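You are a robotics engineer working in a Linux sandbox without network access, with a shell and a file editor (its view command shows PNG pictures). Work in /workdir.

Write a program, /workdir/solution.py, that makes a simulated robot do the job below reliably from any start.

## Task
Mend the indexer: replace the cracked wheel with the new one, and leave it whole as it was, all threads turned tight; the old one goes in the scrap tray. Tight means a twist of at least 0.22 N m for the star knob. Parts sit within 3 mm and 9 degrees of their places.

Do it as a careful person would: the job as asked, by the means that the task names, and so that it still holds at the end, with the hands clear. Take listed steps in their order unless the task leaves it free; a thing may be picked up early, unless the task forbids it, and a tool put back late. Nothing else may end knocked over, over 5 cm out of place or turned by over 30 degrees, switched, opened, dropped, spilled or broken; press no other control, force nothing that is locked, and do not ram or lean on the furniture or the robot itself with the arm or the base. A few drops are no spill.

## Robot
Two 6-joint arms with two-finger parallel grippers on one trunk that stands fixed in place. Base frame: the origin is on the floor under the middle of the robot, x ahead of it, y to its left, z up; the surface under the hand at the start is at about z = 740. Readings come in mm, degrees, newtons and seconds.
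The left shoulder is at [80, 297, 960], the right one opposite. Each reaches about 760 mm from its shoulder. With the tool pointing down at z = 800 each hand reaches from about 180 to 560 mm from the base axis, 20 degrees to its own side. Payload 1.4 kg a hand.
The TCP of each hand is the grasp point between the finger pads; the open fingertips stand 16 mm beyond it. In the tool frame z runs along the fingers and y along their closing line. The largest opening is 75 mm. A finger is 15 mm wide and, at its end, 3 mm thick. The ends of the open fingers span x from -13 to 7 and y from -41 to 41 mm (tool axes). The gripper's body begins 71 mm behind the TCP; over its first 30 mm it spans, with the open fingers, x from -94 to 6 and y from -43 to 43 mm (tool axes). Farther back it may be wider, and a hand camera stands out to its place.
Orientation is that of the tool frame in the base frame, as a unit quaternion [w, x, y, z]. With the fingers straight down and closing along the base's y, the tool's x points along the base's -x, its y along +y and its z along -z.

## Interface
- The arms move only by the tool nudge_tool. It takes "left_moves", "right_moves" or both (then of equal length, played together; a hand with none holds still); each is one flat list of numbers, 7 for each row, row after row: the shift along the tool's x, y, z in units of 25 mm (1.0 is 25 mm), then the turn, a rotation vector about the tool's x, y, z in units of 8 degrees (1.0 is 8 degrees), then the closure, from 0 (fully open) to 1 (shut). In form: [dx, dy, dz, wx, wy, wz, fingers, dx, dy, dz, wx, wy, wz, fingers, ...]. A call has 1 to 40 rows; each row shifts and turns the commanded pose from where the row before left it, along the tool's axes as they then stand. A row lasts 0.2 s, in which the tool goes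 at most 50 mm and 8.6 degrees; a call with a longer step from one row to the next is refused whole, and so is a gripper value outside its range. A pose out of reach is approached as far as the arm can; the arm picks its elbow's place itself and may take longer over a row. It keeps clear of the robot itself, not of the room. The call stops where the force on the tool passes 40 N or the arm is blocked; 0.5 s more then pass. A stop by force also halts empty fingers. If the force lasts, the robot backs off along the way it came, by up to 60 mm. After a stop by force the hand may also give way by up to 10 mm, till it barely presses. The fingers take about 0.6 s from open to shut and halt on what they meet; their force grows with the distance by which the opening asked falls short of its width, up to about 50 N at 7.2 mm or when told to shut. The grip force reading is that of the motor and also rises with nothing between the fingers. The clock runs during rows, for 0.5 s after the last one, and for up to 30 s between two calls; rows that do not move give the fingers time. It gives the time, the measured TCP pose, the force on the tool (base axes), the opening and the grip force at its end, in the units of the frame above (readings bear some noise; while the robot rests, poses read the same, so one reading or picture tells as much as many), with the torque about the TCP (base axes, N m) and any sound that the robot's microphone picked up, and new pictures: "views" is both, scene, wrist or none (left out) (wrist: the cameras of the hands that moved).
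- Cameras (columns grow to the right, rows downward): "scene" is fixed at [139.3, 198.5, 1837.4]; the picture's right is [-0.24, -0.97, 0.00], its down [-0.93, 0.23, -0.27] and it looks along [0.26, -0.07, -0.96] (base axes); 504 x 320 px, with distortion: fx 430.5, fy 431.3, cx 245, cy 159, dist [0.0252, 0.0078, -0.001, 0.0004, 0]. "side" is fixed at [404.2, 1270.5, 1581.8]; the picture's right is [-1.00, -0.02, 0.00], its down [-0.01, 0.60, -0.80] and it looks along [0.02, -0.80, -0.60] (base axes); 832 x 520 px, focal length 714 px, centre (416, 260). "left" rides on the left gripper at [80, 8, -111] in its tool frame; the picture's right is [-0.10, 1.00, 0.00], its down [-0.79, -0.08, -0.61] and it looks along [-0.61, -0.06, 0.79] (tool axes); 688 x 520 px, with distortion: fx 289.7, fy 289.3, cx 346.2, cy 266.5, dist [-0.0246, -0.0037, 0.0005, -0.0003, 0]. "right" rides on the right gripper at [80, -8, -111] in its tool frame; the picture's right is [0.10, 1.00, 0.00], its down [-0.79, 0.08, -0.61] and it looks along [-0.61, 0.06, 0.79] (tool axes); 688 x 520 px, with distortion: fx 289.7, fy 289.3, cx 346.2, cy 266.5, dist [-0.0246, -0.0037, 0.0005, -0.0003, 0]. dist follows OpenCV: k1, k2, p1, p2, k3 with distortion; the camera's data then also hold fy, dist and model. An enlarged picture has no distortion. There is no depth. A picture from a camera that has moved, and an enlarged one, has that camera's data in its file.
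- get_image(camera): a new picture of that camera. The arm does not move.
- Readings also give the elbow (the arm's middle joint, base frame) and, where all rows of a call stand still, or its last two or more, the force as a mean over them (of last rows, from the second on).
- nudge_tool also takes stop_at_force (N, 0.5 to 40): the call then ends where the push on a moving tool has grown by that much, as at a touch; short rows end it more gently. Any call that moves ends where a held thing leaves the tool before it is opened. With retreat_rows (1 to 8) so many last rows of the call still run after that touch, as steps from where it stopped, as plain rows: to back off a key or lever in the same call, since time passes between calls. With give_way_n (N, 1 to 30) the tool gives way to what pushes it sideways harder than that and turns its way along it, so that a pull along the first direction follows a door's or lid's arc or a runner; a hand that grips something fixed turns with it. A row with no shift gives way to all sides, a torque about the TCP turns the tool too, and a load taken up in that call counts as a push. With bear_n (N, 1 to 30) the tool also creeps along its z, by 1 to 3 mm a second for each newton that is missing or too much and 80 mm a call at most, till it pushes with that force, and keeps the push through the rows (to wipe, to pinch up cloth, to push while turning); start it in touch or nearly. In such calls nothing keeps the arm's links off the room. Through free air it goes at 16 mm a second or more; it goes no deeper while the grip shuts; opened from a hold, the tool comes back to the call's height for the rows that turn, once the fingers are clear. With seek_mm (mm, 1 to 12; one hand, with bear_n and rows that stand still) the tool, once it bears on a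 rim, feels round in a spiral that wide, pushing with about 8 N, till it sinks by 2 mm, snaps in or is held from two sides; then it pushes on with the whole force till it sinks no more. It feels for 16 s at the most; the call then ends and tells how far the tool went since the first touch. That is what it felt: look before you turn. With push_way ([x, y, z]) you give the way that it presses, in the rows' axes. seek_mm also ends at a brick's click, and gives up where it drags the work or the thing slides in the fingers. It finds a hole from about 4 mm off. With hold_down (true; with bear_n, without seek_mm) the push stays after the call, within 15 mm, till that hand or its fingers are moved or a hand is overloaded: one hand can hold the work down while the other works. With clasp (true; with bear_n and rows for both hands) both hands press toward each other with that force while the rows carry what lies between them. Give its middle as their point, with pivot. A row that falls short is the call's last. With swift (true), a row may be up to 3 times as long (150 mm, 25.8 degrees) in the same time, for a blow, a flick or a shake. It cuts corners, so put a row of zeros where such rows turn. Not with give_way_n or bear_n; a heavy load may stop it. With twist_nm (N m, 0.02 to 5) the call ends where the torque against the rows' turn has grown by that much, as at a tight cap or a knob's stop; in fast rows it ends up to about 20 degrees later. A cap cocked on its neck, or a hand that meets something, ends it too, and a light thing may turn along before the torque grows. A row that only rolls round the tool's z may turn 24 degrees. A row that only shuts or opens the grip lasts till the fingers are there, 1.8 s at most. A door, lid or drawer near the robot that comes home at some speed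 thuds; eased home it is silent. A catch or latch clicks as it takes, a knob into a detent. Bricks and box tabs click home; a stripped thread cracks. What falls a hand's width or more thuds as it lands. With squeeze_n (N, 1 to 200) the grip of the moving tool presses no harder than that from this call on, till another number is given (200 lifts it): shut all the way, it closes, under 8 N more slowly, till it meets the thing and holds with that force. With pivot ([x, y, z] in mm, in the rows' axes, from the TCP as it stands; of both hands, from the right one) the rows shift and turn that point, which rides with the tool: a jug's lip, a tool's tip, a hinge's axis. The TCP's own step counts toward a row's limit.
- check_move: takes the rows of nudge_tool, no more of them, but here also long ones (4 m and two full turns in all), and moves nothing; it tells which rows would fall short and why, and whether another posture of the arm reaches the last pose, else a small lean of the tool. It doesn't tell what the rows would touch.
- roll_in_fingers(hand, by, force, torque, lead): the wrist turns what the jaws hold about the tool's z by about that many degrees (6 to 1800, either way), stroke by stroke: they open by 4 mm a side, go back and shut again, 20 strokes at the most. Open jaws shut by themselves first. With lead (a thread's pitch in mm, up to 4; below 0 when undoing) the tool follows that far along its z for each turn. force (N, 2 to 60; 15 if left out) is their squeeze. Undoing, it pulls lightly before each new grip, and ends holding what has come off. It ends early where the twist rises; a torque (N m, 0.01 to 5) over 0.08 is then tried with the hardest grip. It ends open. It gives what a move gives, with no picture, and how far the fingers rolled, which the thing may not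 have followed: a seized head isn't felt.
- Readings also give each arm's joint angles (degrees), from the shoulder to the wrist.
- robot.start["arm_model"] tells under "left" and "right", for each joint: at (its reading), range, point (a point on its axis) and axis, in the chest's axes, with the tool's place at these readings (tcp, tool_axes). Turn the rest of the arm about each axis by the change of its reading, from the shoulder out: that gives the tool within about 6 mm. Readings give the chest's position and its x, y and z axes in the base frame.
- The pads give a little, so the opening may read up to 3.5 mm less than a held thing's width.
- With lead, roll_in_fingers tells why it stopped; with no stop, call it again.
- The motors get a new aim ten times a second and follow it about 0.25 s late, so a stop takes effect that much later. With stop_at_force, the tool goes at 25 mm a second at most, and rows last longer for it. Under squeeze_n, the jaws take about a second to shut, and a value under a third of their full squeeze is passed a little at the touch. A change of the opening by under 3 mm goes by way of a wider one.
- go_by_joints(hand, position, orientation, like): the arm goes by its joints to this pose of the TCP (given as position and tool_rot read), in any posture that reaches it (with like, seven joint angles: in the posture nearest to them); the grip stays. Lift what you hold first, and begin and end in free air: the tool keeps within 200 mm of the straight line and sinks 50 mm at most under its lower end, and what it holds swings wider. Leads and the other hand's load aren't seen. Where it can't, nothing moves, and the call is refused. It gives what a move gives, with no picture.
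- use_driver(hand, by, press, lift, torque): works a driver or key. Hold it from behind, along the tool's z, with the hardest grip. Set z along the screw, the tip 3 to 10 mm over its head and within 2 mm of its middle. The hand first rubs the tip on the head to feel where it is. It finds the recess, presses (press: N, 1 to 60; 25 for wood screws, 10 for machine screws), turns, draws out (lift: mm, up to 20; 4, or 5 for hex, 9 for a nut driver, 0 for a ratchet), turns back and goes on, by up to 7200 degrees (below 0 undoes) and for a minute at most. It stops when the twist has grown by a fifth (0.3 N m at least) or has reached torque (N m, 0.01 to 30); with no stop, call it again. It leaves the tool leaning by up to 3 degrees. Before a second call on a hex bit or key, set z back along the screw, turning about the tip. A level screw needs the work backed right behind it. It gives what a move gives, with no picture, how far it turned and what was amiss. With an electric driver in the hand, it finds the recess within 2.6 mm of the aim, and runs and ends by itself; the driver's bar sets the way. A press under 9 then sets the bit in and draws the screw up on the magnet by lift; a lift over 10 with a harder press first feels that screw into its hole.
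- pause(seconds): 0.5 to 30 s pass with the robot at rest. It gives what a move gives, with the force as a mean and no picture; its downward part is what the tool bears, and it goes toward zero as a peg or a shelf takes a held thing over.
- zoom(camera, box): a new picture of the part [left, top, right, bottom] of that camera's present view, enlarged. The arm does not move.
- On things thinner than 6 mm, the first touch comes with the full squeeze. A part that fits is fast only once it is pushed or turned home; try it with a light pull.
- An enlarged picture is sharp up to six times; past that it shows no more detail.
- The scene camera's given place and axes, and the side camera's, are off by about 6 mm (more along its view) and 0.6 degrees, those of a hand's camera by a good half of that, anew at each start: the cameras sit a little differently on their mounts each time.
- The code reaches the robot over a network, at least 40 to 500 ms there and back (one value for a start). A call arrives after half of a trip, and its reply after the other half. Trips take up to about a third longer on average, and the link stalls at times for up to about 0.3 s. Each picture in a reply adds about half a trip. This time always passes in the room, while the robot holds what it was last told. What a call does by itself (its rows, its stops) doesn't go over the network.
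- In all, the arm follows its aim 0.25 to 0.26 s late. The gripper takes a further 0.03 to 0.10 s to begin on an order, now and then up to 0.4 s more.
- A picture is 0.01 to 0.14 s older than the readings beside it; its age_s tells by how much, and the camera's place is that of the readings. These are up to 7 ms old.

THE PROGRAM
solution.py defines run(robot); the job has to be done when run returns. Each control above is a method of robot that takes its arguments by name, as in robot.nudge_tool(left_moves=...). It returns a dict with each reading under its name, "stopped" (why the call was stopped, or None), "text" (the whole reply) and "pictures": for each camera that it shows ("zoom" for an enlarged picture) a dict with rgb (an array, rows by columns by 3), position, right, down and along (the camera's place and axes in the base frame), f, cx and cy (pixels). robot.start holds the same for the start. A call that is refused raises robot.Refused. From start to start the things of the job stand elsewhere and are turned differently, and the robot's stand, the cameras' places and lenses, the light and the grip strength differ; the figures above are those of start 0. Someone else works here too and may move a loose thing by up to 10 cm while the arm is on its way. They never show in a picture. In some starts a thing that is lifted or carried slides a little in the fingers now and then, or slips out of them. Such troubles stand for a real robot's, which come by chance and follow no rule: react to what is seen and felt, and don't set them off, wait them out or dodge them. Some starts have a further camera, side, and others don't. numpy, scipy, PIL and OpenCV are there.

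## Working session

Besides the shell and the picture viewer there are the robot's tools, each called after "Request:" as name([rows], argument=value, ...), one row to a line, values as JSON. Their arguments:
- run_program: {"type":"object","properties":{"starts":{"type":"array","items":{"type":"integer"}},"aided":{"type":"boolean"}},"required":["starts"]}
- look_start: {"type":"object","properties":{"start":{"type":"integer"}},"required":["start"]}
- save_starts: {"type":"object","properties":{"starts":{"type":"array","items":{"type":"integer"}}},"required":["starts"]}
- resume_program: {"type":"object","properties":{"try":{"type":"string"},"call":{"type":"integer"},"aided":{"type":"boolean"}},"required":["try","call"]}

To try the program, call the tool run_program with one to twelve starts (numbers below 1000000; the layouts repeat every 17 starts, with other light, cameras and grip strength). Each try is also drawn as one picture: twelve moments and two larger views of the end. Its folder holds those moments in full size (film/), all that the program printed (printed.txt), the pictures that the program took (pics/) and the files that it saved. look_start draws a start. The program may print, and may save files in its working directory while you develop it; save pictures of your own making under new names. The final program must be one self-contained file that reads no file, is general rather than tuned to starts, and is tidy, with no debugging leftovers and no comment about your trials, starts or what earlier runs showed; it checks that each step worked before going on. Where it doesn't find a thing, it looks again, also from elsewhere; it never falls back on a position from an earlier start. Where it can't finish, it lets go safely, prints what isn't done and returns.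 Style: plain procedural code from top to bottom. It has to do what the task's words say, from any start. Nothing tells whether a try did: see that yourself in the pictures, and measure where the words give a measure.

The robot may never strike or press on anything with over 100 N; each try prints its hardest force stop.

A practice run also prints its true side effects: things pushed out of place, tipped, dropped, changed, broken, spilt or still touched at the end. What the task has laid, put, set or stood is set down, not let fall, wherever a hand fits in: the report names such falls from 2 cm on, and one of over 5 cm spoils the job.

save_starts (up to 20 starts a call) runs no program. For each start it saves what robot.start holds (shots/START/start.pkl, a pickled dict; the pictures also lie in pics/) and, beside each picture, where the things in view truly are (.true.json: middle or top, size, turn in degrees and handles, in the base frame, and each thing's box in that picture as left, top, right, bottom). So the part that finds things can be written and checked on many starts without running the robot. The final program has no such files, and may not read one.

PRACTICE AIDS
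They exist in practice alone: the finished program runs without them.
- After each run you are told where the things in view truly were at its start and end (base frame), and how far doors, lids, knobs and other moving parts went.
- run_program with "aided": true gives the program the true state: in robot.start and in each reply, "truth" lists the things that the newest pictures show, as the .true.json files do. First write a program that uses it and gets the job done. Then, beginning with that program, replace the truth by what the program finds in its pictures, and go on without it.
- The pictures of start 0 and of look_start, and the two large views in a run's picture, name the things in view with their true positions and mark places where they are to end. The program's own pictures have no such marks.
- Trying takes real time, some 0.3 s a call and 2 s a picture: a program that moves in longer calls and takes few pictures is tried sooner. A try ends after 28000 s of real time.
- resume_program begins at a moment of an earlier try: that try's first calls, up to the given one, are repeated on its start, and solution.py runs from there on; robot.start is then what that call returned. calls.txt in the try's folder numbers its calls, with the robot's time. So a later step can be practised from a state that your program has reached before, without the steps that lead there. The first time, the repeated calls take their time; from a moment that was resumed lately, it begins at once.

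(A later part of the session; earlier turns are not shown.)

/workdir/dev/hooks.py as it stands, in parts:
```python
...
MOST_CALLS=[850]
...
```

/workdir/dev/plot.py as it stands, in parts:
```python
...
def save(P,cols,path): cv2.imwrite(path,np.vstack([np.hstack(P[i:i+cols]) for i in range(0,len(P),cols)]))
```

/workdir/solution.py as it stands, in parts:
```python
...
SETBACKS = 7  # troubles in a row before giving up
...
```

Request:
run_program(starts=[112,113,114,115,116,117,118,119,120,121,122,123])

```text
start 112: the program ran to its end; ended at 1066 s after 635 calls; force stops 0; side effects: none; picture: runs/036_start112/film.png
truly, at the start (base frame, mm): indexer base middle [458.0, 163.0, 806.0], turned -143.0 degrees; new wheel middle [524.0, 526.0, 753.0], turned -162.0 degrees; pocket wheel middle [458.0, 163.0, 830.0], turned -143.0 degrees; timing cam middle [458.0, 163.0, 845.0], turned -143.0 degrees; clamp washer middle [458.0, 163.0, 854.0], turned -143.0 degrees; star knob middle [458.0, 163.0, 867.0], turned -143.0 degrees; cracked wheel middle [458.0, 163.0, 799.0], turned -143.0 degrees; scrap tray top [499.0, -97.0, 744.0], turned -120.0 degrees; scrap tray middle [499.0, -97.0, 754.0], turned -120.0 degrees; spares tray middle [547.0, 512.0, 745.0], turned -73.0 degrees
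truly, at the end (base frame, mm): indexer base middle [458.0, 163.0, 806.0], turned -144.0 degrees; new wheel middle [458.0, 163.0, 799.0], turned 125.0 degrees; pocket wheel middle [458.0, 163.0, 830.0], turned -147.0 degrees; timing cam middle [458.0, 163.0, 844.0], turned -149.0 degrees; clamp washer middle [457.0, 163.0, 853.0], turned -172.0 degrees; star knob middle [458.0, 163.0, 867.0], turned 32.0 degrees; cracked wheel middle [492.0, -105.0, 753.0], turned 61.0 degrees; scrap tray top [499.0, -97.0, 744.0], turned -120.0 degrees; spares tray middle [547.0, 512.0, 745.0], turned -73.0 degrees; scrap tray middle [499.0, -97.0, 754.0], turned -120.0 degrees
Trouble: the cracked wheel is not where it was
The indexer is mended.

start 113: the program ran to its end; ended at 978 s after 614 calls; force stops 0; side effects: none; picture: runs/036_start113/film.png
truly, at the start (base frame, mm): indexer base middle [426.0, 139.0, 806.0], turned -90.0 degrees; new wheel middle [557.0, 444.0, 753.0], turned -108.0 degrees; wheel spacer middle [426.0, 139.0, 815.0], turned -90.0 degrees; pocket wheel middle [426.0, 139.0, 830.0], turned -90.0 degrees; timing cam middle [426.0, 139.0, 845.0], turned -90.0 degrees; clamp washer middle [426.0, 139.0, 854.0], turned -90.0 degrees; star knob middle [426.0, 139.0, 867.0], turned -90.0 degrees; cracked wheel middle [426.0, 139.0, 799.0], turned -90.0 degrees; scrap tray top [506.0, -186.0, 744.0], turned -91.0 degrees; scrap tray middle [506.0, -186.0, 754.0], turned -91.0 degrees
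truly, at the end (base frame, mm): indexer base middle [426.0, 139.0, 806.0], turned -90.0 degrees; new wheel middle [426.0, 139.0, 799.0], turned 0.0 degrees; wheel spacer middle [426.0, 138.0, 815.0], turned 12.0 degrees; pocket wheel middle [426.0, 139.0, 830.0], turned -93.0 degrees; timing cam middle [426.0, 139.0, 844.0], turned -96.0 degrees; clamp washer middle [427.0, 139.0, 853.0], turned -129.0 degrees; star knob middle [426.0, 139.0, 867.0], turned 126.0 degrees; cracked wheel middle [495.0, -201.0, 753.0], turned -61.0 degrees; scrap tray top [506.0, -186.0, 744.0], turned -91.0 degrees; spares tray middle [536.0, 477.0, 745.0], turned -113.0 degrees; scrap tray middle [506.0, -186.0, 754.0], turned -91.0 degrees
The indexer is mended.

start 114: the program ran to its end; ended at 913 s after 610 calls; force stops 0; side effects: none; picture: runs/036_start114/film.png
truly, at the start (base frame, mm): indexer base middle [426.0, 52.0, 806.0], turned -44.0 degrees; new wheel middle [401.0, 329.0, 753.0], turned 158.0 degrees; pocket wheel middle [426.0, 52.0, 830.0], turned -44.0 degrees; timing cam middle [426.0, 52.0, 845.0], turned -44.0 degrees; clamp washer middle [426.0, 52.0, 854.0], turned -44.0 degrees; star knob middle [426.0, 52.0, 867.0], turned -44.0 degrees; cracked wheel middle [426.0, 52.0, 799.0], turned -44.0 degrees; scrap tray top [407.0, -219.0, 744.0], turned -105.0 degrees; scrap tray middle [407.0, -219.0, 754.0], turned -105.0 degrees; spares tray middle [428.0, 309.0, 745.0], turned -80.0 degrees
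truly, at the end (base frame, mm): indexer base middle [426.0, 52.0, 806.0], turned -45.0 degrees; new wheel middle [426.0, 53.0, 799.0], turned 45.0 degrees; pocket wheel middle [426.0, 52.0, 830.0], turned -48.0 degrees; timing cam middle [426.0, 52.0, 844.0], turned -50.0 degrees; clamp washer middle [425.0, 52.0, 853.0], turned -128.0 degrees; star knob middle [426.0, 52.0, 867.0], turned -69.0 degrees; cracked wheel middle [406.0, -221.0, 753.0], turned -74.0 degrees; scrap tray top [407.0, -219.0, 744.0], turned -105.0 degrees; spares tray middle [428.0, 309.0, 745.0], turned -80.0 degrees; scrap tray middle [407.0, -219.0, 754.0], turned -105.0 degrees
The indexer is mended.

start 115: the program ran to its end; ended at 876 s after 577 calls; force stops 0; side effects: none; picture: runs/036_start115/film.png
truly, at the start (base frame, mm): indexer base middle [358.0, 26.0, 806.0], turned -141.0 degrees; new wheel middle [351.0, 264.0, 753.0], turned 15.0 degrees; pocket wheel middle [358.0, 26.0, 830.0], turned -141.0 degrees; timing cam middle [358.0, 26.0, 845.0], turned -141.0 degrees; clamp washer middle [358.0, 26.0, 854.0], turned -141.0 degrees; star knob middle [358.0, 26.0, 867.0], turned -141.0 degrees; cracked wheel middle [358.0, 26.0, 799.0], turned -141.0 degrees; scrap tray top [406.0, -250.0, 744.0], turned -79.0 degrees; spares tray middle [385.0, 263.0, 745.0], turned -78.0 degrees; scrap tray middle [406.0, -250.0, 754.0], turned -79.0 degrees; indexer leaflet middle [664.0, -6.0, 873.0], turned -88.0 degrees
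truly, at the end (base frame, mm): indexer base middle [358.0, 26.0, 806.0], turned -141.0 degrees; new wheel middle [358.0, 26.0, 799.0], turned 38.0 degrees; pocket wheel middle [358.0, 26.0, 830.0], turned -144.0 degrees; timing cam middle [358.0, 26.0, 844.0], turned -147.0 degrees; clamp washer middle [358.0, 26.0, 853.0], turned -173.0 degrees; star knob middle [358.0, 26.0, 867.0], turned 97.0 degrees; cracked wheel middle [403.0, -251.0, 753.0], turned 74.0 degrees; scrap tray top [406.0, -250.0, 744.0], turned -79.0 degrees; spares tray middle [385.0, 263.0, 745.0], turned -78.0 degrees; scrap tray middle [406.0, -250.0, 754.0], turned -79.0 degrees
The indexer is mended.

start 116: the program ran to its end; ended at 894 s after 609 calls; force stops 0; side effects: none; picture: runs/036_start116/film.png
truly, at the start (base frame, mm): indexer base middle [402.0, 105.0, 806.0], turned -53.0 degrees; new wheel middle [381.0, 441.0, 753.0], turned 23.0 degrees; pocket wheel middle [402.0, 105.0, 830.0], turned -53.0 degrees; timing cam middle [402.0, 105.0, 845.0], turned -53.0 degrees; clamp washer middle [402.0, 105.0, 854.0], turned -53.0 degrees; star knob middle [402.0, 105.0, 867.0], turned -53.0 degrees; cracked wheel middle [402.0, 105.0, 799.0], turned -53.0 degrees; scrap tray top [548.0, -240.0, 744.0], turned -93.0 degrees; spares tray middle [390.0, 421.0, 745.0], turned -118.0 degrees; scrap tray middle [548.0, -240.0, 754.0], turned -93.0 degrees
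truly, at the end (base frame, mm): indexer base middle [402.0, 105.0, 806.0], turned -53.0 degrees; new wheel middle [402.0, 106.0, 799.0], turned -144.0 degrees; pocket wheel middle [402.0, 105.0, 830.0], turned 123.0 degrees; timing cam middle [402.0, 105.0, 844.0], turned -59.0 degrees; clamp washer middle [402.0, 106.0, 853.0], turned -22.0 degrees; star knob middle [402.0, 105.0, 867.0], turned 155.0 degrees; cracked wheel middle [548.0, -240.0, 753.0], turned -104.0 degrees; scrap tray top [548.0, -240.0, 744.0], turned -93.0 degrees; spares tray middle [390.0, 421.0, 745.0], turned -118.0 degrees; scrap tray middle [548.0, -240.0, 754.0], turned -93.0 degrees
Trouble: the pocket wheel slipped out of the left hand
The indexer is mended.

start 117: the program ran to its end; ended at 839 s after 583 calls; force stops 0; side effects: none; picture: runs/036_start117/film.png
truly, at the start (base frame, mm): indexer base middle [342.0, 44.0, 806.0], turned -41.0 degrees; new wheel middle [462.0, 282.0, 753.0], turned 167.0 degrees; pocket wheel middle [342.0, 44.0, 830.0], turned -41.0 degrees; timing cam middle [342.0, 44.0, 845.0], turned -41.0 degrees; clamp washer middle [342.0, 44.0, 854.0], turned -41.0 degrees; star knob middle [342.0, 44.0, 867.0], turned -41.0 degrees; cracked wheel middle [342.0, 44.0, 799.0], turned -41.0 degrees; scrap tray top [414.0, -280.0, 744.0], turned -70.0 degrees; spares tray middle [461.0, 310.0, 745.0], turned -102.0 degrees; scrap tray middle [414.0, -280.0, 754.0], turned -70.0 degrees
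truly, at the end (base frame, mm): indexer base middle [342.0, 44.0, 806.0], turned -41.0 degrees; new wheel middle [343.0, 44.0, 799.0], turned 49.0 degrees; pocket wheel middle [342.0, 44.0, 830.0], turned -44.0 degrees; timing cam middle [342.0, 44.0, 844.0], turned -46.0 degrees; clamp washer middle [342.0, 45.0, 853.0], turned -53.0 degrees; star knob middle [342.0, 44.0, 867.0], turned 172.0 degrees; cracked wheel middle [419.0, -284.0, 753.0], turned -180.0 degrees; scrap tray top [414.0, -280.0, 744.0], turned -70.0 degrees; scrap tray middle [414.0, -280.0, 754.0], turned -70.0 degrees; spares tray middle [461.0, 310.0, 745.0], turned -102.0 degrees
The indexer is mended.

start 118: the program ran to its end; ended at 1095 s after 606 calls; force stops 0; side effects: none; picture: runs/036_start118/film.png
truly, at the start (base frame, mm): indexer base middle [390.0, 54.0, 806.0], turned -122.0 degrees; new wheel middle [498.0, 310.0, 753.0], turned -52.0 degrees; pocket wheel middle [390.0, 54.0, 830.0], turned -122.0 degrees; timing cam middle [390.0, 54.0, 845.0], turned -122.0 degrees; clamp washer middle [390.0, 54.0, 854.0], turned -122.0 degrees; star knob middle [390.0, 54.0, 867.0], turned -122.0 degrees; cracked wheel middle [390.0, 54.0, 799.0], turned -122.0 degrees; scrap tray top [474.0, -224.0, 744.0], turned -57.0 degrees; scrap tray middle [474.0, -224.0, 754.0], turned -57.0 degrees; spares tray middle [511.0, 331.0, 745.0], turned -94.0 degrees
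truly, at the end (base frame, mm): indexer base middle [390.0, 54.0, 806.0], turned -122.0 degrees; new wheel middle [390.0, 54.0, 799.0], turned -32.0 degrees; pocket wheel middle [390.0, 54.0, 830.0], turned -125.0 degrees; timing cam middle [390.0, 54.0, 844.0], turned -127.0 degrees; clamp washer middle [390.0, 55.0, 853.0], turned 157.0 degrees; star knob middle [390.0, 54.0, 867.0], turned 72.0 degrees; cracked wheel middle [478.0, -230.0, 753.0], turned 105.0 degrees; scrap tray top [474.0, -224.0, 744.0], turned -57.0 degrees; scrap tray middle [474.0, -224.0, 754.0], turned -57.0 degrees; spares tray middle [511.0, 331.0, 745.0], turned -94.0 degrees
Trouble: the new wheel is not where it was
The indexer is mended.

start 119: the program ran to its end; ended at 819 s after 568 calls; force stops 0; side effects: none; picture: runs/036_start119/film.png
truly, at the start (base frame, mm): indexer base middle [424.0, 162.0, 806.0], turned -104.0 degrees; new wheel middle [400.0, 530.0, 753.0], turned -135.0 degrees; pocket wheel middle [424.0, 162.0, 830.0], turned -104.0 degrees; timing cam middle [424.0, 162.0, 845.0], turned -104.0 degrees; clamp washer middle [424.0, 162.0, 854.0], turned -104.0 degrees; star knob middle [424.0, 162.0, 867.0], turned -104.0 degrees; cracked wheel middle [424.0, 162.0, 799.0], turned -104.0 degrees; scrap tray top [449.0, -79.0, 744.0], turned -88.0 degrees; scrap tray middle [449.0, -79.0, 754.0], turned -88.0 degrees; spares tray middle [426.0, 502.0, 745.0], turned -100.0 degrees; indexer leaflet middle [717.0, 188.0, 873.0], turned -108.0 degrees
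truly, at the end (base frame, mm): indexer base middle [424.0, 163.0, 806.0], turned -104.0 degrees; new wheel middle [424.0, 163.0, 799.0], turned 166.0 degrees; pocket wheel middle [424.0, 163.0, 830.0], turned -107.0 degrees; timing cam middle [424.0, 163.0, 844.0], turned -110.0 degrees; clamp washer middle [424.0, 163.0, 853.0], turned -115.0 degrees; star knob middle [424.0, 163.0, 867.0], turned 105.0 degrees; cracked wheel middle [451.0, -78.0, 753.0], turned -135.0 degrees; scrap tray top [449.0, -79.0, 744.0], turned -88.0 degrees; spares tray middle [425.0, 502.0, 745.0], turned -100.0 degrees; scrap tray middle [449.0, -79.0, 754.0], turned -88.0 degrees
The indexer is mended.

start 120: the program ran to its end; ended at 1097 s after 712 calls; force stops 0; side effects: none; picture: runs/036_start120/film.png
truly, at the start (base frame, mm): indexer base middle [349.0, 62.0, 806.0], turned -91.0 degrees; new wheel middle [366.0, 245.0, 749.0], turned 39.0 degrees; pocket wheel middle [349.0, 62.0, 830.0], turned -91.0 degrees; timing cam middle [349.0, 62.0, 845.0], turned -91.0 degrees; clamp washer middle [349.0, 62.0, 854.0], turned -91.0 degrees; star knob middle [349.0, 62.0, 867.0], turned -91.0 degrees; cracked wheel middle [349.0, 62.0, 799.0], turned -91.0 degrees; scrap tray top [399.0, -201.0, 744.0], turned -87.0 degrees; spares tray middle [368.0, 413.0, 745.0], turned -82.0 degrees; scrap tray middle [399.0, -201.0, 754.0], turned -87.0 degrees
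truly, at the end (base frame, mm): indexer base middle [349.0, 62.0, 806.0], turned -93.0 degrees; new wheel middle [349.0, 62.0, 799.0], turned -93.0 degrees; pocket wheel middle [349.0, 62.0, 830.0], turned -96.0 degrees; timing cam middle [349.0, 62.0, 844.0], turned -98.0 degrees; clamp washer middle [349.0, 62.0, 853.0], turned -131.0 degrees; star knob middle [349.0, 62.0, 867.0], turned 116.0 degrees; cracked wheel middle [403.0, -207.0, 753.0], turned 120.0 degrees; scrap tray top [399.0, -201.0, 744.0], turned -87.0 degrees; spares tray middle [368.0, 413.0, 745.0], turned -82.0 degrees; scrap tray middle [399.0, -201.0, 754.0], turned -87.0 degrees
Trouble: the star knob sticks on the shaft
Trouble: the star knob sticks on the shaft
The indexer is mended.

start 121: the program ran to its end; ended at 944 s after 561 calls; force stops 0; side effects: none; picture: runs/036_start121/film.png
truly, at the start (base frame, mm): indexer base middle [361.0, 176.0, 806.0], turned -61.0 degrees; new wheel middle [400.0, 571.0, 753.0], turned 19.0 degrees; pocket wheel middle [361.0, 176.0, 830.0], turned -61.0 degrees; timing cam middle [361.0, 176.0, 845.0], turned -61.0 degrees; clamp washer middle [361.0, 176.0, 854.0], turned -61.0 degrees; star knob middle [361.0, 176.0, 867.0], turned -61.0 degrees; cracked wheel middle [361.0, 176.0, 799.0], turned -61.0 degrees; scrap tray top [387.0, -55.0, 744.0], turned -95.0 degrees; scrap tray middle [387.0, -55.0, 754.0], turned -95.0 degrees; spares tray middle [400.0, 550.0, 745.0], turned -121.0 degrees
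truly, at the end (base frame, mm): indexer base middle [361.0, 176.0, 806.0], turned -61.0 degrees; new wheel middle [361.0, 176.0, 799.0], turned -62.0 degrees; pocket wheel middle [361.0, 176.0, 830.0], turned -64.0 degrees; timing cam middle [361.0, 176.0, 844.0], turned -67.0 degrees; clamp washer middle [361.0, 176.0, 853.0], turned -11.0 degrees; star knob middle [361.0, 176.0, 867.0], turned 141.0 degrees; cracked wheel middle [396.0, -51.0, 753.0], turned -61.0 degrees; scrap tray top [387.0, -55.0, 744.0], turned -95.0 degrees; spares tray middle [400.0, 550.0, 745.0], turned -121.0 degrees; scrap tray middle [387.0, -55.0, 754.0], turned -95.0 degrees
The indexer is mended.

start 122: the program ran to its end; ended at 918 s after 632 calls; force stops 0; side effects: none; picture: runs/036_start122/film.png
truly, at the start (base frame, mm): indexer base middle [459.0, 99.0, 806.0], turned -127.0 degrees; new wheel middle [515.0, 463.0, 753.0], turned -54.0 degrees; pocket wheel middle [459.0, 99.0, 830.0], turned -127.0 degrees; timing cam middle [459.0, 99.0, 845.0], turned -127.0 degrees; clamp washer middle [459.0, 99.0, 854.0], turned -127.0 degrees; star knob middle [459.0, 99.0, 867.0], turned -127.0 degrees; cracked wheel middle [459.0, 99.0, 799.0], turned -127.0 degrees; scrap tray top [467.0, -146.0, 744.0], turned -86.0 degrees; scrap tray middle [467.0, -146.0, 754.0], turned -86.0 degrees
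truly, at the end (base frame, mm): indexer base middle [459.0, 99.0, 806.0], turned -127.0 degrees; new wheel middle [458.0, 99.0, 799.0], turned 52.0 degrees; pocket wheel middle [459.0, 99.0, 830.0], turned -130.0 degrees; timing cam middle [459.0, 99.0, 844.0], turned -132.0 degrees; clamp washer middle [458.0, 99.0, 853.0], turned 157.0 degrees; star knob middle [459.0, 99.0, 867.0], turned 153.0 degrees; cracked wheel middle [461.0, -148.0, 753.0], turned -149.0 degrees; scrap tray top [467.0, -146.0, 744.0], turned -86.0 degrees; spares tray middle [539.0, 470.0, 745.0], turned -81.0 degrees; scrap tray middle [467.0, -146.0, 754.0], turned -86.0 degrees
Trouble: the star knob slipped out of the left hand
The indexer is mended.

start 123: the program ran to its end; ended at 893 s after 590 calls; force stops 0; side effects: none; picture: runs/036_start123/film.png
truly, at the start (base frame, mm): indexer base middle [416.0, 225.0, 806.0], turned -105.0 degrees; new wheel middle [386.0, 460.0, 753.0], turned 32.0 degrees; pocket wheel middle [416.0, 225.0, 830.0], turned -105.0 degrees; timing cam middle [416.0, 225.0, 845.0], turned -105.0 degrees; clamp washer middle [416.0, 225.0, 854.0], turned -105.0 degrees; star knob middle [416.0, 225.0, 867.0], turned -105.0 degrees; cracked wheel middle [416.0, 225.0, 799.0], turned -105.0 degrees; scrap tray top [358.0, -46.0, 744.0], turned -97.0 degrees; scrap tray middle [358.0, -46.0, 754.0], turned -97.0 degrees; spares tray middle [380.0, 487.0, 745.0], turned -61.0 degrees
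truly, at the end (base frame, mm): indexer base middle [416.0, 225.0, 806.0], turned -105.0 degrees; new wheel middle [416.0, 225.0, 799.0], turned 165.0 degrees; pocket wheel middle [416.0, 225.0, 830.0], turned -107.0 degrees; timing cam middle [416.0, 225.0, 844.0], turned -110.0 degrees; clamp washer middle [415.0, 225.0, 853.0], turned -52.0 degrees; star knob middle [416.0, 225.0, 867.0], turned 112.0 degrees; cracked wheel middle [358.0, -40.0, 753.0], turned -135.0 degrees; scrap tray top [358.0, -46.0, 744.0], turned -97.0 degrees; spares tray middle [380.0, 487.0, 745.0], turned -61.0 degrees; scrap tray middle [358.0, -46.0, 754.0], turned -97.0 degrees
Trouble: the washer is not where it was
The indexer is mended.
```

View /workdir/runs/036_start120/film.png

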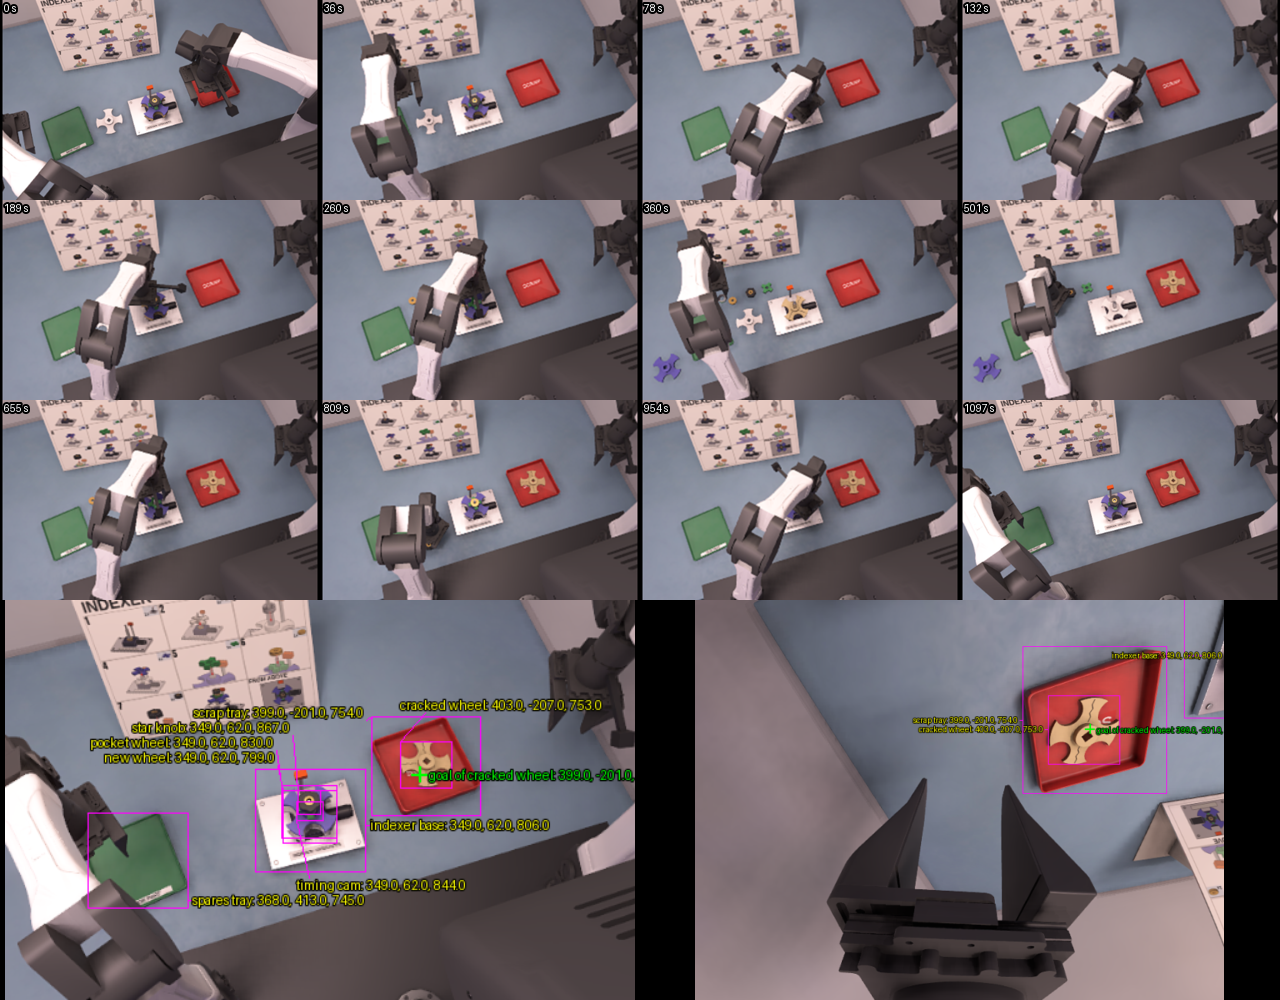

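```bash
cd /workdir; ls runs/036_start120; ls runs/036_start120/film; head -3 runs/036_start120/calls.txt; ls runs/036_start120/pics | grep zoom.png | tr '\n' ' ' | sed 's/_zoom.png//g'
```

```text
calls.txt
film
film.png
pics
printed.txt
solution.py
00_0s.png
01_36s.png
02_78s.png
03_132s.png
04_189s.png
05_260s.png
06_360s.png
07_501s.png
08_655s.png
09_809s.png
10_954s.png
11_1097s.png
1 3.4 s nudge_tool
2 7.0 s nudge_tool
3 7.2 s zoom
004 036 041 050 061 070 079 088 097 105 115 123 131 137 145 151 156 162 168 177 183 188 194 200 207 214 218 227 232 241 247 252 260 266 274 280 286 290 298 304 314 322 326 332 335 341 344 347 351 356 362 366 372 375 381 384 387 390 394 399 405 409 416 419 424 427 430 434 438 443 449 454 464 467 470 473 476 480 483 486 492 498 502 507 510 514 518 522 525 530 536 540 545 548 554 557 560 564 568 573 578 583 591 597 601 607 610 615 618 621 625 629 634 639 644 652 658 662 669 672 675 678 684 692 702 710 719 726 736 743 751 760 
```

```bash
cd /workdir; python3 -c "
from PIL import Image, ImageDraw
ks=[554,557,560,564,568,573,578,615,618,621,625,629,634,639,669,672,675,678,684,692]
o=Image.new('RGB',(5*300,4*227))
for i,k in enumerate(ks):
    im=Image.open(f'runs/036_start120/pics/{k}_zoom.png').convert('RGB').resize((300,227)); ImageDraw.Draw(im).text((3,3),str(k),fill=(255,255,0)); o.paste(im,(i%5*300,i//5*227))
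o.save('/tmp/v.png')"
```

```text
(no output)
```

View /tmp/v.png

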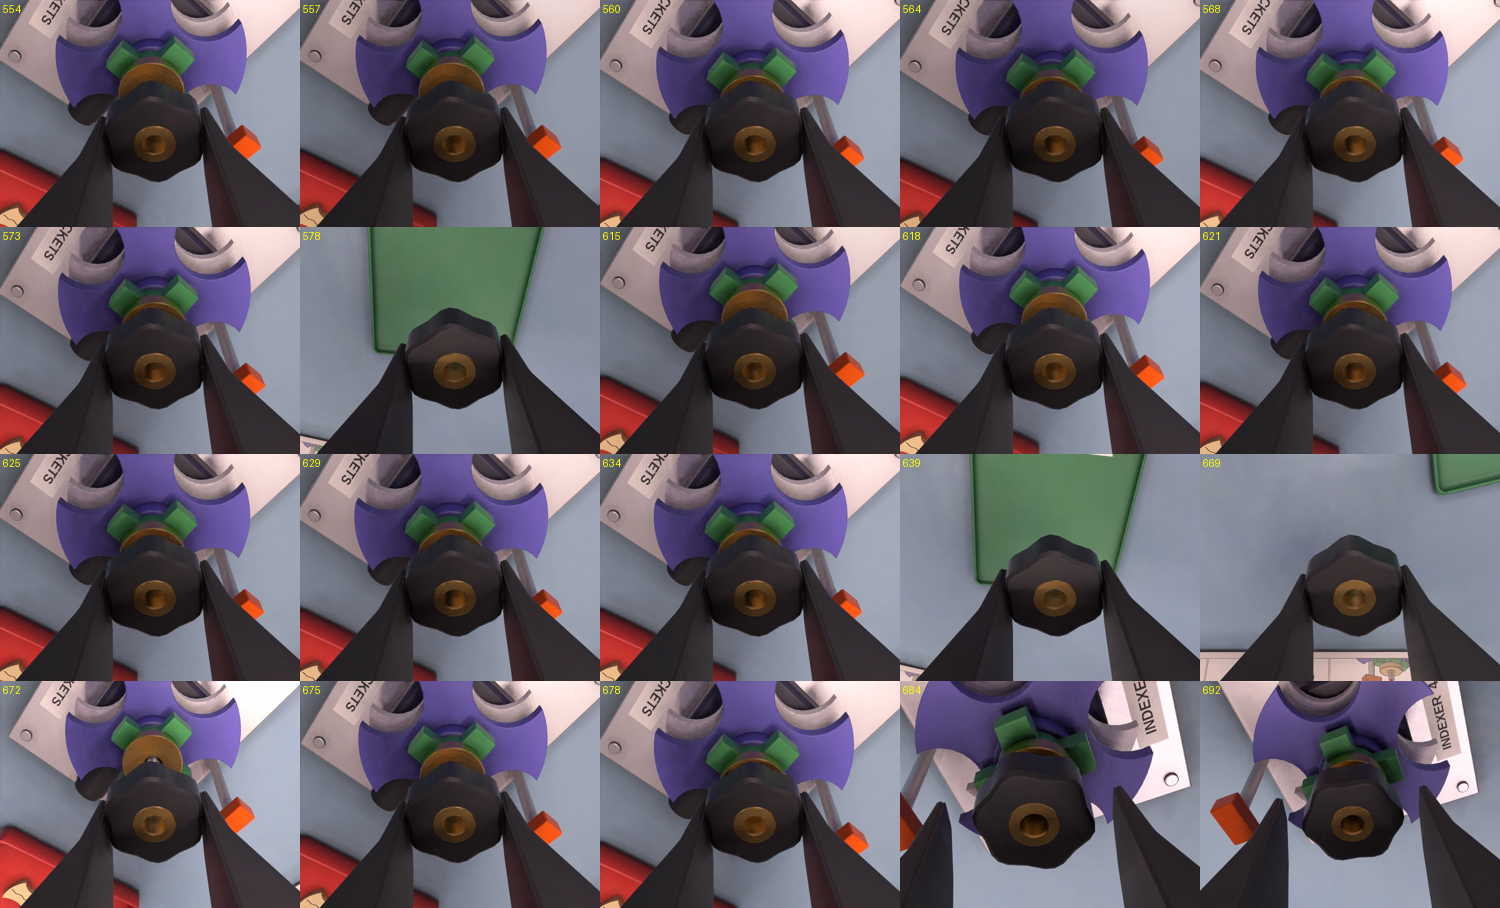

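```bash
cd /workdir; for d in runs/036*; do [ $d = runs/036_start120 ] || rm -rf $d/pics; done; cat dev/mk.sh dev/full.py; cat src/e_find.py; ls shots | tr '\n' ' '; ls runs | grep -E "start77"
```

```text
#!/bin/bash
cd /workdir; cat src/[a-z]_*.py dev/hooks.py "$@" > solution.py; python3 -m py_compile solution.py
# ---------------------------------------------------------------- finding things

# Tints relative to the table's, and how much they vary.
PURPLE = (0.22, 0.42, -0.15), (0.13, 0.18, 0.6)
RED = (1.15, -0.17, -0.55), (0.4, 0.2, 0.6)
ORANGE = (0.95, -0.85, -0.2), (0.35, 0.4, 0.7)
GREEN = (-0.45, -0.5, -0.3), (0.22, 0.2, 0.6)
BRASS = (0.38, -0.6, -0.1), (0.17, 0.25, 0.6)
TAN = (0.22, -0.32, 0.2), (0.13, 0.14, 0.5)
WHITE = (0.13, -0.12, 0.42), (0.12, 0.1, 0.22)
GREY = (0.14, -0.06, -0.05), (0.08, 0.09, 0.4)
BLACK = (0.16, -0.07, -1.0), (0.16, 0.16, 0.45)

CELL = 4.0
CELLS = np.stack(np.meshgrid(np.arange(100, 860, CELL), np.arange(-560, 900, CELL)), -1)


def placed(hand, thing):
    return tool_pose(hand) @ thing.pose if thing.held else thing.pose


def top_view(hand, picture, places, height, screens=()):
    """Pixels of places on a level plane, and which of them show from near by, past the load and other screens."""
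    spots = np.insert(places, 2, height, axis=-1)
    points = carry(inv(camera_pose(hand)), spots)
    pixels = project(picture, points)
    shown = (points[..., 2] > 0.45 * norm(points, axis=-1)) & (norm(points, axis=-1) < 620)
    shown &= (pixels > 1).all(-1) & (pixels < np.array(picture["rgb"].shape[1::-1]) - 2).all(-1)
    shown &= sample(picture["covered"], pixels) == 0
    for thing in [*screens, *([hand.load] if hand.load else [])]:
        back, hidden = inv(placed(hand, thing)), np.zeros(shown.shape, np.uint8)
        for solid in thing.shape.solids:
            hidden[shown] |= hidden_by(solid, carry(back, spots[shown]), (back @ camera_pose(hand))[:3, 3])
        shown &= cv2.dilate(hidden, np.ones((7, 7))) == 0
    return pixels, shown


def table_tint(hand, picture):
    """Tint of the bare table: a hand's first picture fixes the hue, each picture the brightness."""
    pixels, shown = top_view(hand, picture, CELLS, TABLE)
    tints = sample(picture["tints"], pixels)[shown]
    if hand.hue is None:
        dull = tints[norm(tints[:, :2], axis=1) < 0.35]
        hand.hue = np.median(dull[dull[:, 1] - dull[:, 0] >= np.median(dull[:, 1] - dull[:, 0]), :2], 0)
        for _ in range(3):
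            hand.hue = np.median(dull[norm(dull[:, :2] - hand.hue, axis=1) < 0.08, :2], 0)
    bare = norm(tints[:, :2] - hand.hue, axis=1) < 0.06
    return np.r_[hand.hue, np.median(tints[bare if bare.any() else ~bare, 2])]


def likeness(hand, picture, colour):
    usual, spread = colour
    return np.exp(-0.5 * (((picture["tints"] - table_tint(hand, picture) - usual) / spread) ** 2).sum(2)).astype("f")


def sightings(hand, picture, thing, level, near, span):
    """The likeliest upright poses, with scores, of a thing standing on a level within span of a place."""
    shape, solid = thing.shape, thing.shape.solids[0]
    cell = max(shape.radius / 22, 1.0)
    steps = np.arange(-span - shape.radius, span + shape.radius, cell)
    places = np.stack(np.meshgrid(steps, steps), -1) + near
    pixels, shown = top_view(hand, picture, places, level + solid.top)
    shown = shown.astype(np.float32)
    coloured = sample(likeness(hand, picture, thing.colour), pixels) * shown
    xx, xy, yy = np.moveaxis(edge_tensor(sample(picture["tones"], pixels), 2.0), -1, 0)
    fade = cv2.erode(shown, np.ones((5, 5))) / (xx + yy + 5 * np.sqrt(xx + yy) + 1e-3)
    middle = int(shape.radius * 1.3 / cell)
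    offsets = cell * (np.stack(np.meshgrid(*[np.arange(2 * middle + 1)] * 2), -1) - middle)
    best, best_yaw = np.zeros(shown.shape), np.zeros(shown.shape)
    for yaw in np.arange(0, max(shape.period, 1), 6.0):
        turn = upright(0, 0, 0, yaw)[:2, :2].T
        outline = solid.outline @ turn / cell + middle
        inside, along, across = np.zeros((3, 2 * middle + 1, 2 * middle + 1), np.float32)
        cv2.fillPoly(inside, [np.round(outline).astype(np.int32)], 1)
        around = cv2.dilate(inside, np.ones((9, 9))) - inside
        inside *= sample(solid.plan, (offsets @ turn.T - solid.corner) * 4)
        rim = edges_of(outline, 0)
        columns, rows = np.round(rim[:, :2]).astype(int).T
        along[rows, columns], across[rows, columns] = rim[:, 4] ** 2 - rim[:, 3] ** 2, -2 * rim[:, 3] * rim[:, 4]
        edged = cv2.filter2D((xx - yy) * fade, -1, along) + cv2.filter2D(2 * xy * fade, -1, across)
        filled, spilt = (cv2.filter2D(coloured, -1, area) / np.maximum(cv2.filter2D(shown, -1, area), 0.6 * area.sum())
                         for area in (inside, around))
        score = np.sqrt(np.maximum(filled, 0)) * (filled - spilt + edged / len(rim))
        best, best_yaw = np.maximum(best, score), np.where(score > best, yaw, best_yaw)
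    found = []
    for _ in range(3):
        peak = np.unravel_index(np.argmax(best), best.shape)
        found.append((best[peak], upright(*places[peak], level, best_yaw[peak])))
        best[norm(places - places[peak], axis=-1) < shape.radius] = 0
    return found


0 1 10 11 12 13 14 15 16 2 2000 2001 2002 2003 2004 2005 2006 2007 2008 2009 2010 2011 2012 2013 2014 2015 2016 2017 3 4 5 6 7 77 8 9 94 029_start77
```

```bash
cd /workdir; cat src/[a-z]_*.py | cmp - solution.py && echo "solution = src"; ls shots/77 shots/77/pics; ls runs/029_start77 | head -20; ls runs/029_start77/pics 2>/dev/null | head; cat runs/029_start77/printed.txt | head; head -30 runs/029_start77/log.txt | cut -c1-200
```

```text
solution = src
shots/77:
pics

shots/77/pics:cat: runs/029_start77/printed.txt: No such file or directory
head: cannot open 'runs/029_start77/log.txt' for reading: No such file or directory
```

Request:
save_starts(starts=[77,3000,3001,3002,3003,3004,3005,3006,3007,3008,3009,3010,3011,3012,3013,3014,3015,3016,3017,3018])

```text
shots/77: start.pkl, pics/000_scene.true.json, pics/000_right.true.json, pics/000_left.true.json, pics/000_side.true.json
shots/3000: start.pkl, pics/000_scene.true.json, pics/000_right.true.json, pics/000_left.true.json, pics/000_side.true.json
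shots/3001: start.pkl, pics/000_scene.true.json, pics/000_right.true.json, pics/000_left.true.json, pics/000_side.true.json
shots/3002: start.pkl, pics/000_scene.true.json, pics/000_right.true.json, pics/000_left.true.json, pics/000_side.true.json
shots/3003: start.pkl, pics/000_scene.true.json, pics/000_right.true.json, pics/000_left.true.json, pics/000_side.true.json
shots/3004: start.pkl, pics/000_scene.true.json, pics/000_right.true.json, pics/000_left.true.json, pics/000_side.true.json
shots/3005: start.pkl, pics/000_scene.true.json, pics/000_right.true.json, pics/000_left.true.json, pics/000_side.true.json
shots/3006: start.pkl, pics/000_scene.true.json, pics/000_right.true.json, pics/000_left.true.json, pics/000_side.true.json
shots/3007: start.pkl, pics/000_scene.true.json, pics/000_right.true.json, pics/000_left.true.json, pics/000_side.true.json
shots/3008: start.pkl, pics/000_scene.true.json, pics/000_right.true.json, pics/000_left.true.json, pics/000_side.true.json
shots/3009: start.pkl, pics/000_scene.true.json, pics/000_right.true.json, pics/000_left.true.json, pics/000_side.true.json
shots/3010: start.pkl, pics/000_scene.true.json, pics/000_right.true.json, pics/000_left.true.json, pics/000_side.true.json
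shots/3011: start.pkl, pics/000_scene.true.json, pics/000_right.true.json, pics/000_left.true.json, pics/000_side.true.json
shots/3012: start.pkl, pics/000_scene.true.json, pics/000_right.true.json, pics/000_left.true.json, pics/000_side.true.json
shots/3013: start.pkl, pics/000_scene.true.json, pics/000_right.true.json, pics/000_left.true.json, pics/000_side.true.json
shots/3014: start.pkl, pics/000_scene.true.json, pics/000_right.true.json, pics/000_left.true.json, pics/000_side.true.json
shots/3015: start.pkl, pics/000_scene.true.json, pics/000_right.true.json, pics/000_left.true.json, pics/000_side.true.json
shots/3016: start.pkl, pics/000_scene.true.json, pics/000_right.true.json, pics/000_left.true.json, pics/000_side.true.json
shots/3017: start.pkl, pics/000_scene.true.json, pics/000_right.true.json, pics/000_left.true.json, pics/000_side.true.json
shots/3018: start.pkl, pics/000_scene.true.json, pics/000_right.true.json, pics/000_left.true.json, pics/000_side.true.json
```

```bash
cd /workdir; python3 -c "
from PIL import Image, ImageDraw
import numpy as np
ks=[77]+list(range(3000,3019))
o=Image.new('RGB',(5*300,4*227))
for i,k in enumerate(ks):
    im=Image.open(f'shots/{k}/pics/000_left.png').convert('RGB'); a=np.array(im); print(k,np.median(a[:260].reshape(-1,3),0),round((a.max(2)>250).mean(),2),end=' | ')
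    im=im.resize((300,227)); ImageDraw.Draw(im).text((3,3),str(k),fill=(255,0,0)); o.paste(im,(i%5*300,i//5*227))
o.save('/tmp/v.png')"
```

```text
77 [255. 255. 254.] 0.79 | 3000 [127. 109. 103.] 0.0 | 3001 [126. 133. 141.] 0.0 | 3002 [106. 106. 110.] 0.0 | 3003 [126. 130. 136.] 0.0 | 3004 [129. 129. 140.] 0.0 | 3005 [ 98. 104. 114.] 0.0 | 3006 [100. 105. 110.] 0.0 | 3007 [90. 86. 94.] 0.0 | 3008 [94. 90. 98.] 0.0 | 3009 [130. 136. 150.] 0.01 | 3010 [144. 159. 174.] 0.04 | 3011 [153. 158. 167.] 0.04 | 3012 [83. 77. 82.] 0.0 | 3013 [135. 136. 141.] 0.0 | 3014 [103. 115. 139.] 0.0 | 3015 [137. 139. 154.] 0.01 | 3016 [125. 131. 138.] 0.0 | 3017 [109. 114. 123.] 0.0 | 3018 [111. 114. 124.] 0.0 | 
```

View /tmp/v.png

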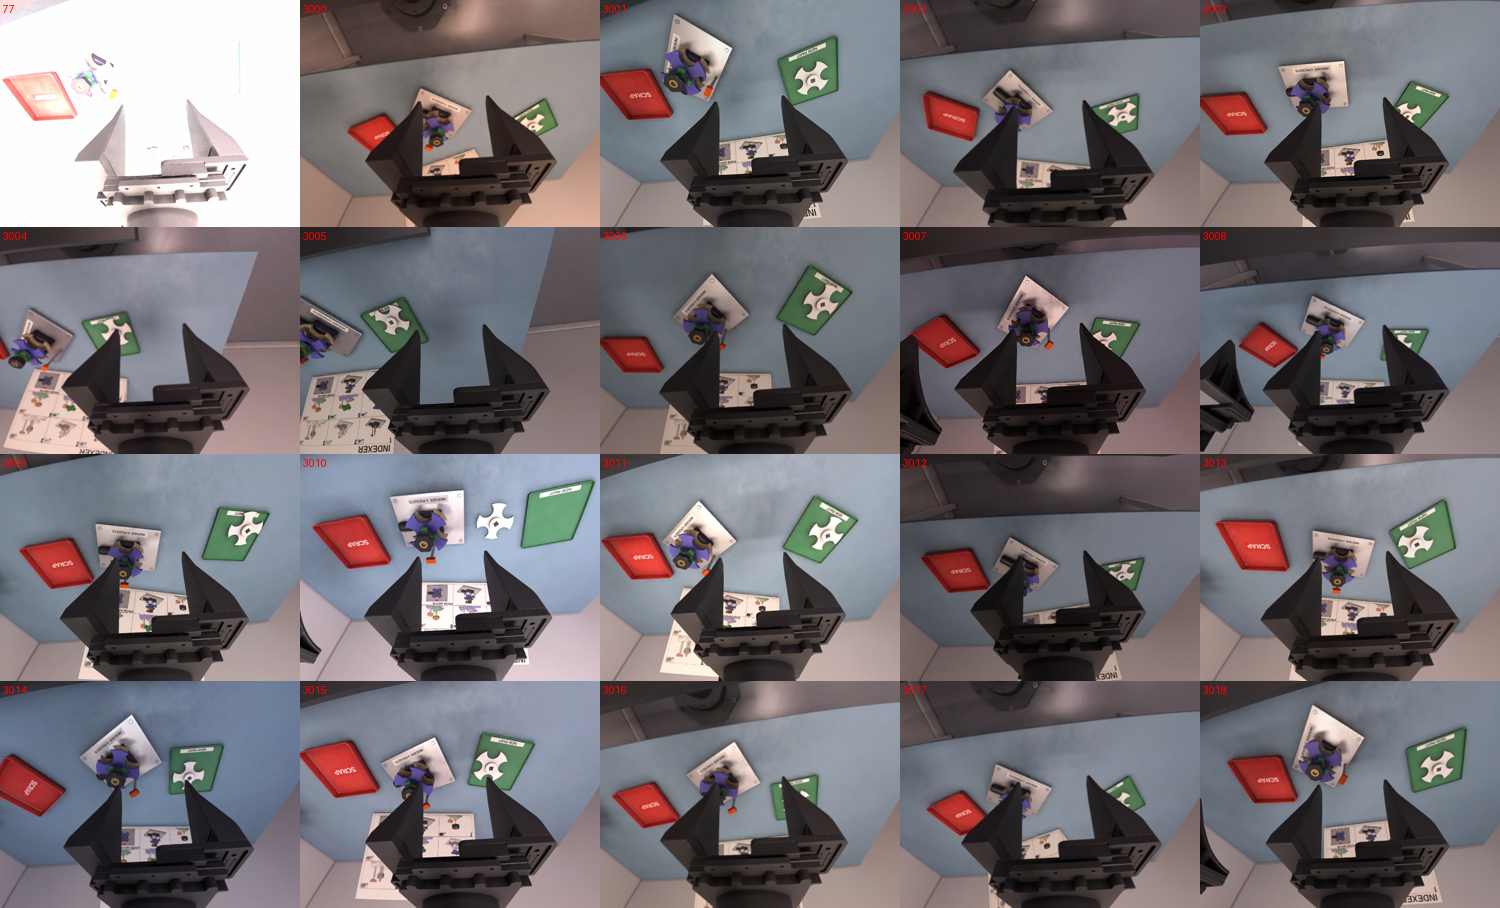

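```bash
cd /workdir; cat > dev/full.py <<'E'
MOST_CALLS[0]=900; SETBACKS=7; KEEP_PKL=False
_start_thread=start_thread
def start_thread(bench,hand):
    global KEEP_PKL
    KEEP_PKL=True
    try: _start_thread(bench,hand)
    finally: KEEP_PKL=False
E
dev/mk.sh dev/full.py; tail -3 solution.py; grep -h -A0 "check_load<slide_down<thread_on" runs/035_start*/log.txt | grep "star" | sed -E 's/.*star :/star :/; s/ (crack|washe|pocke|timin|space|new w):[0-9.]+\/[0-9]+//g; s/ +/ /g' | cut -c1-170 | head -30
```

```text
    KEEP_PKL=True
    try: _start_thread(bench,hand)
    finally: KEEP_PKL=False
star :0.87/158 index:0.82/157 [417.47 225.91 864.57 -60.02 0.32] in [-0.03 0.05 17.67] ERR [ 0.5 -0.2 -0.9] -0.5 true tilt 0
star :0.92/176 index:0.76/145 [415.18 226.37 872.27 15.02 0.4 ] in [-1.59 0.03 16.51] ERR [ 0.3 0.3 -1.2] -0.4 true tilt 0
star :0.92/176 index:0.85/165 [416.85 226. 865.03 14.74 0.5 ] in [-1.46 0.07 16.46] ERR [-0.1 -0.1 -0.5] -0.7 true tilt 0
star :0.89/162 index:0.84/128 [482.63 108.6 864.46 60.1 0.22] in [ 1.69 0.04 18.85] ERR [ 0.1 0.6 -1. ] -0.4 true tilt 0
star :0.91/162 index:0.86/133 [ 482.96 108.47 864.81 -135. 0.39] in [-1.44 0.02 16.51] ERR [ 0.5 0.5 -0.7] -0.5 true tilt 0
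star :0.91/175 index:0.81/160 [358.12 26.19 865.2 -15.06 0.1 ] in [ 0.72 -0.03 17.99] ERR [-0.1 0.1 -0.3] -0.0 true tilt 0
star :0.91/175 index:0.75/136 [358.58 26.04 865.05 45.2 0.23] in [ 0.37 -0.11 17.99] ERR [ 0.4 -0.1 -0.4] 0.2 true tilt 0
star :0.93/181 index:0.76/130 [403.81 104.41 864.81 -59.89 0.22] in [ 0.32 -0.08 18.67] ERR [ 0.5 -0.3 -0.7] 0.8 true tilt 0
star :0.92/180 index:0.78/134 [403.74 104.42 864.87 -59.68 0.26] in [ 0.4 -0.19 17.82] ERR [ 0.4 -0.3 -0.6] 0.0 true tilt 0
star :0.90/162 index:0.85/129 [342.63 37.21 865.99 -60.03 0.04] in [ 0.56 -0.12 17.46] ERR [-0.8 -0.5 -0.5] -0.2 true tilt 1
star :0.89/161 index:0.87/131 [342.22 37.51 865.04 -60. 0.24] in [ 2.38 -0.16 16.45] ERR [-0.2 -0.2 -0.5] 0.8 true tilt 0
star :0.90/166 index:0.81/149 [391.05 58.88 872.34 44.96 0.18] in [-0.74 0.06 18.46] ERR [ 0.3 -0.3 -1.2] -0.2 true tilt 0
star :0.90/166 index:0.92/171 [391.61 57.16 865.05 45.47 0.07] in [-0.69 0.04 18.42] ERR [-0.2 -0. -0.5] -0.7 true tilt 0
star :0.89/161 index:0.75/109 [392.02 57.21 864.75 -60.1 0.15] in [ 0.85 0.03 17.62] ERR [ 0.3 0.1 -0.8] -0.2 true tilt 0
star :0.90/173 index:0.88/168 [424.93 160.82 864.73 -44.85 0.17] in [ 0.79 -0.18 18.01] ERR [-0.1 -0.1 -0.8] -0.6 true tilt 0
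star :0.88/169 index:0.88/149 [424.99 160.81 864.71 75.12 0.04] in [ 1.27 -0.16 16.92] ERR [-0. -0. -0.8] -0.6 true tilt 0
star :0.89/172 index:0.84/108 [353.14 69.98 865.08 -15.13 0.58] in [-0.08 -0.08 17.38] ERR [ 0. -0.4 -0.4] 0.0 true tilt 0
star :0.87/170 index:0.72/75 [353.09 69.97 865.26 45.23 0.53] in [-0.57 -0.03 18.21] ERR [-0.1 -0.4 -0.2] 0.4 true tilt 0
star :0.91/173 index:0.89/139 [312.74 80.81 864.88 -75.11 0.19] in [-0.9 -0.14 17.4 ] ERR [ 0.3 -0.1 -0.6] 1.1 true tilt 0
star :0.91/175 index:0.78/122 [310.97 81.89 872.15 -75.21 0.1 ] in [ 0.16 -0.07 18.9 ] ERR [-0.5 0. -0.3] 0.0 true tilt 0
star :0.91/175 index:0.79/124 [311.18 82.29 872.24 -74.79 0.3 ] in [ 0.15 -0.06 18.9 ] ERR [-0.3 -0.5 -0.3] 0.5 true tilt 1
star :0.92/177 index:0.81/126 [310.21 80.89 872.65 -74.97 0.27] in [ 0.16 -0.07 18.88] ERR [-0.3 0.1 -0.9] 0.3 true tilt 1
star :0.89/172 index:0.88/132 [312.68 80.62 865.01 -75.01 0.26] in [ 0.33 -0.09 18.97] ERR [ 0.2 -0.3 -0.5] 0.2 true tilt 0
```

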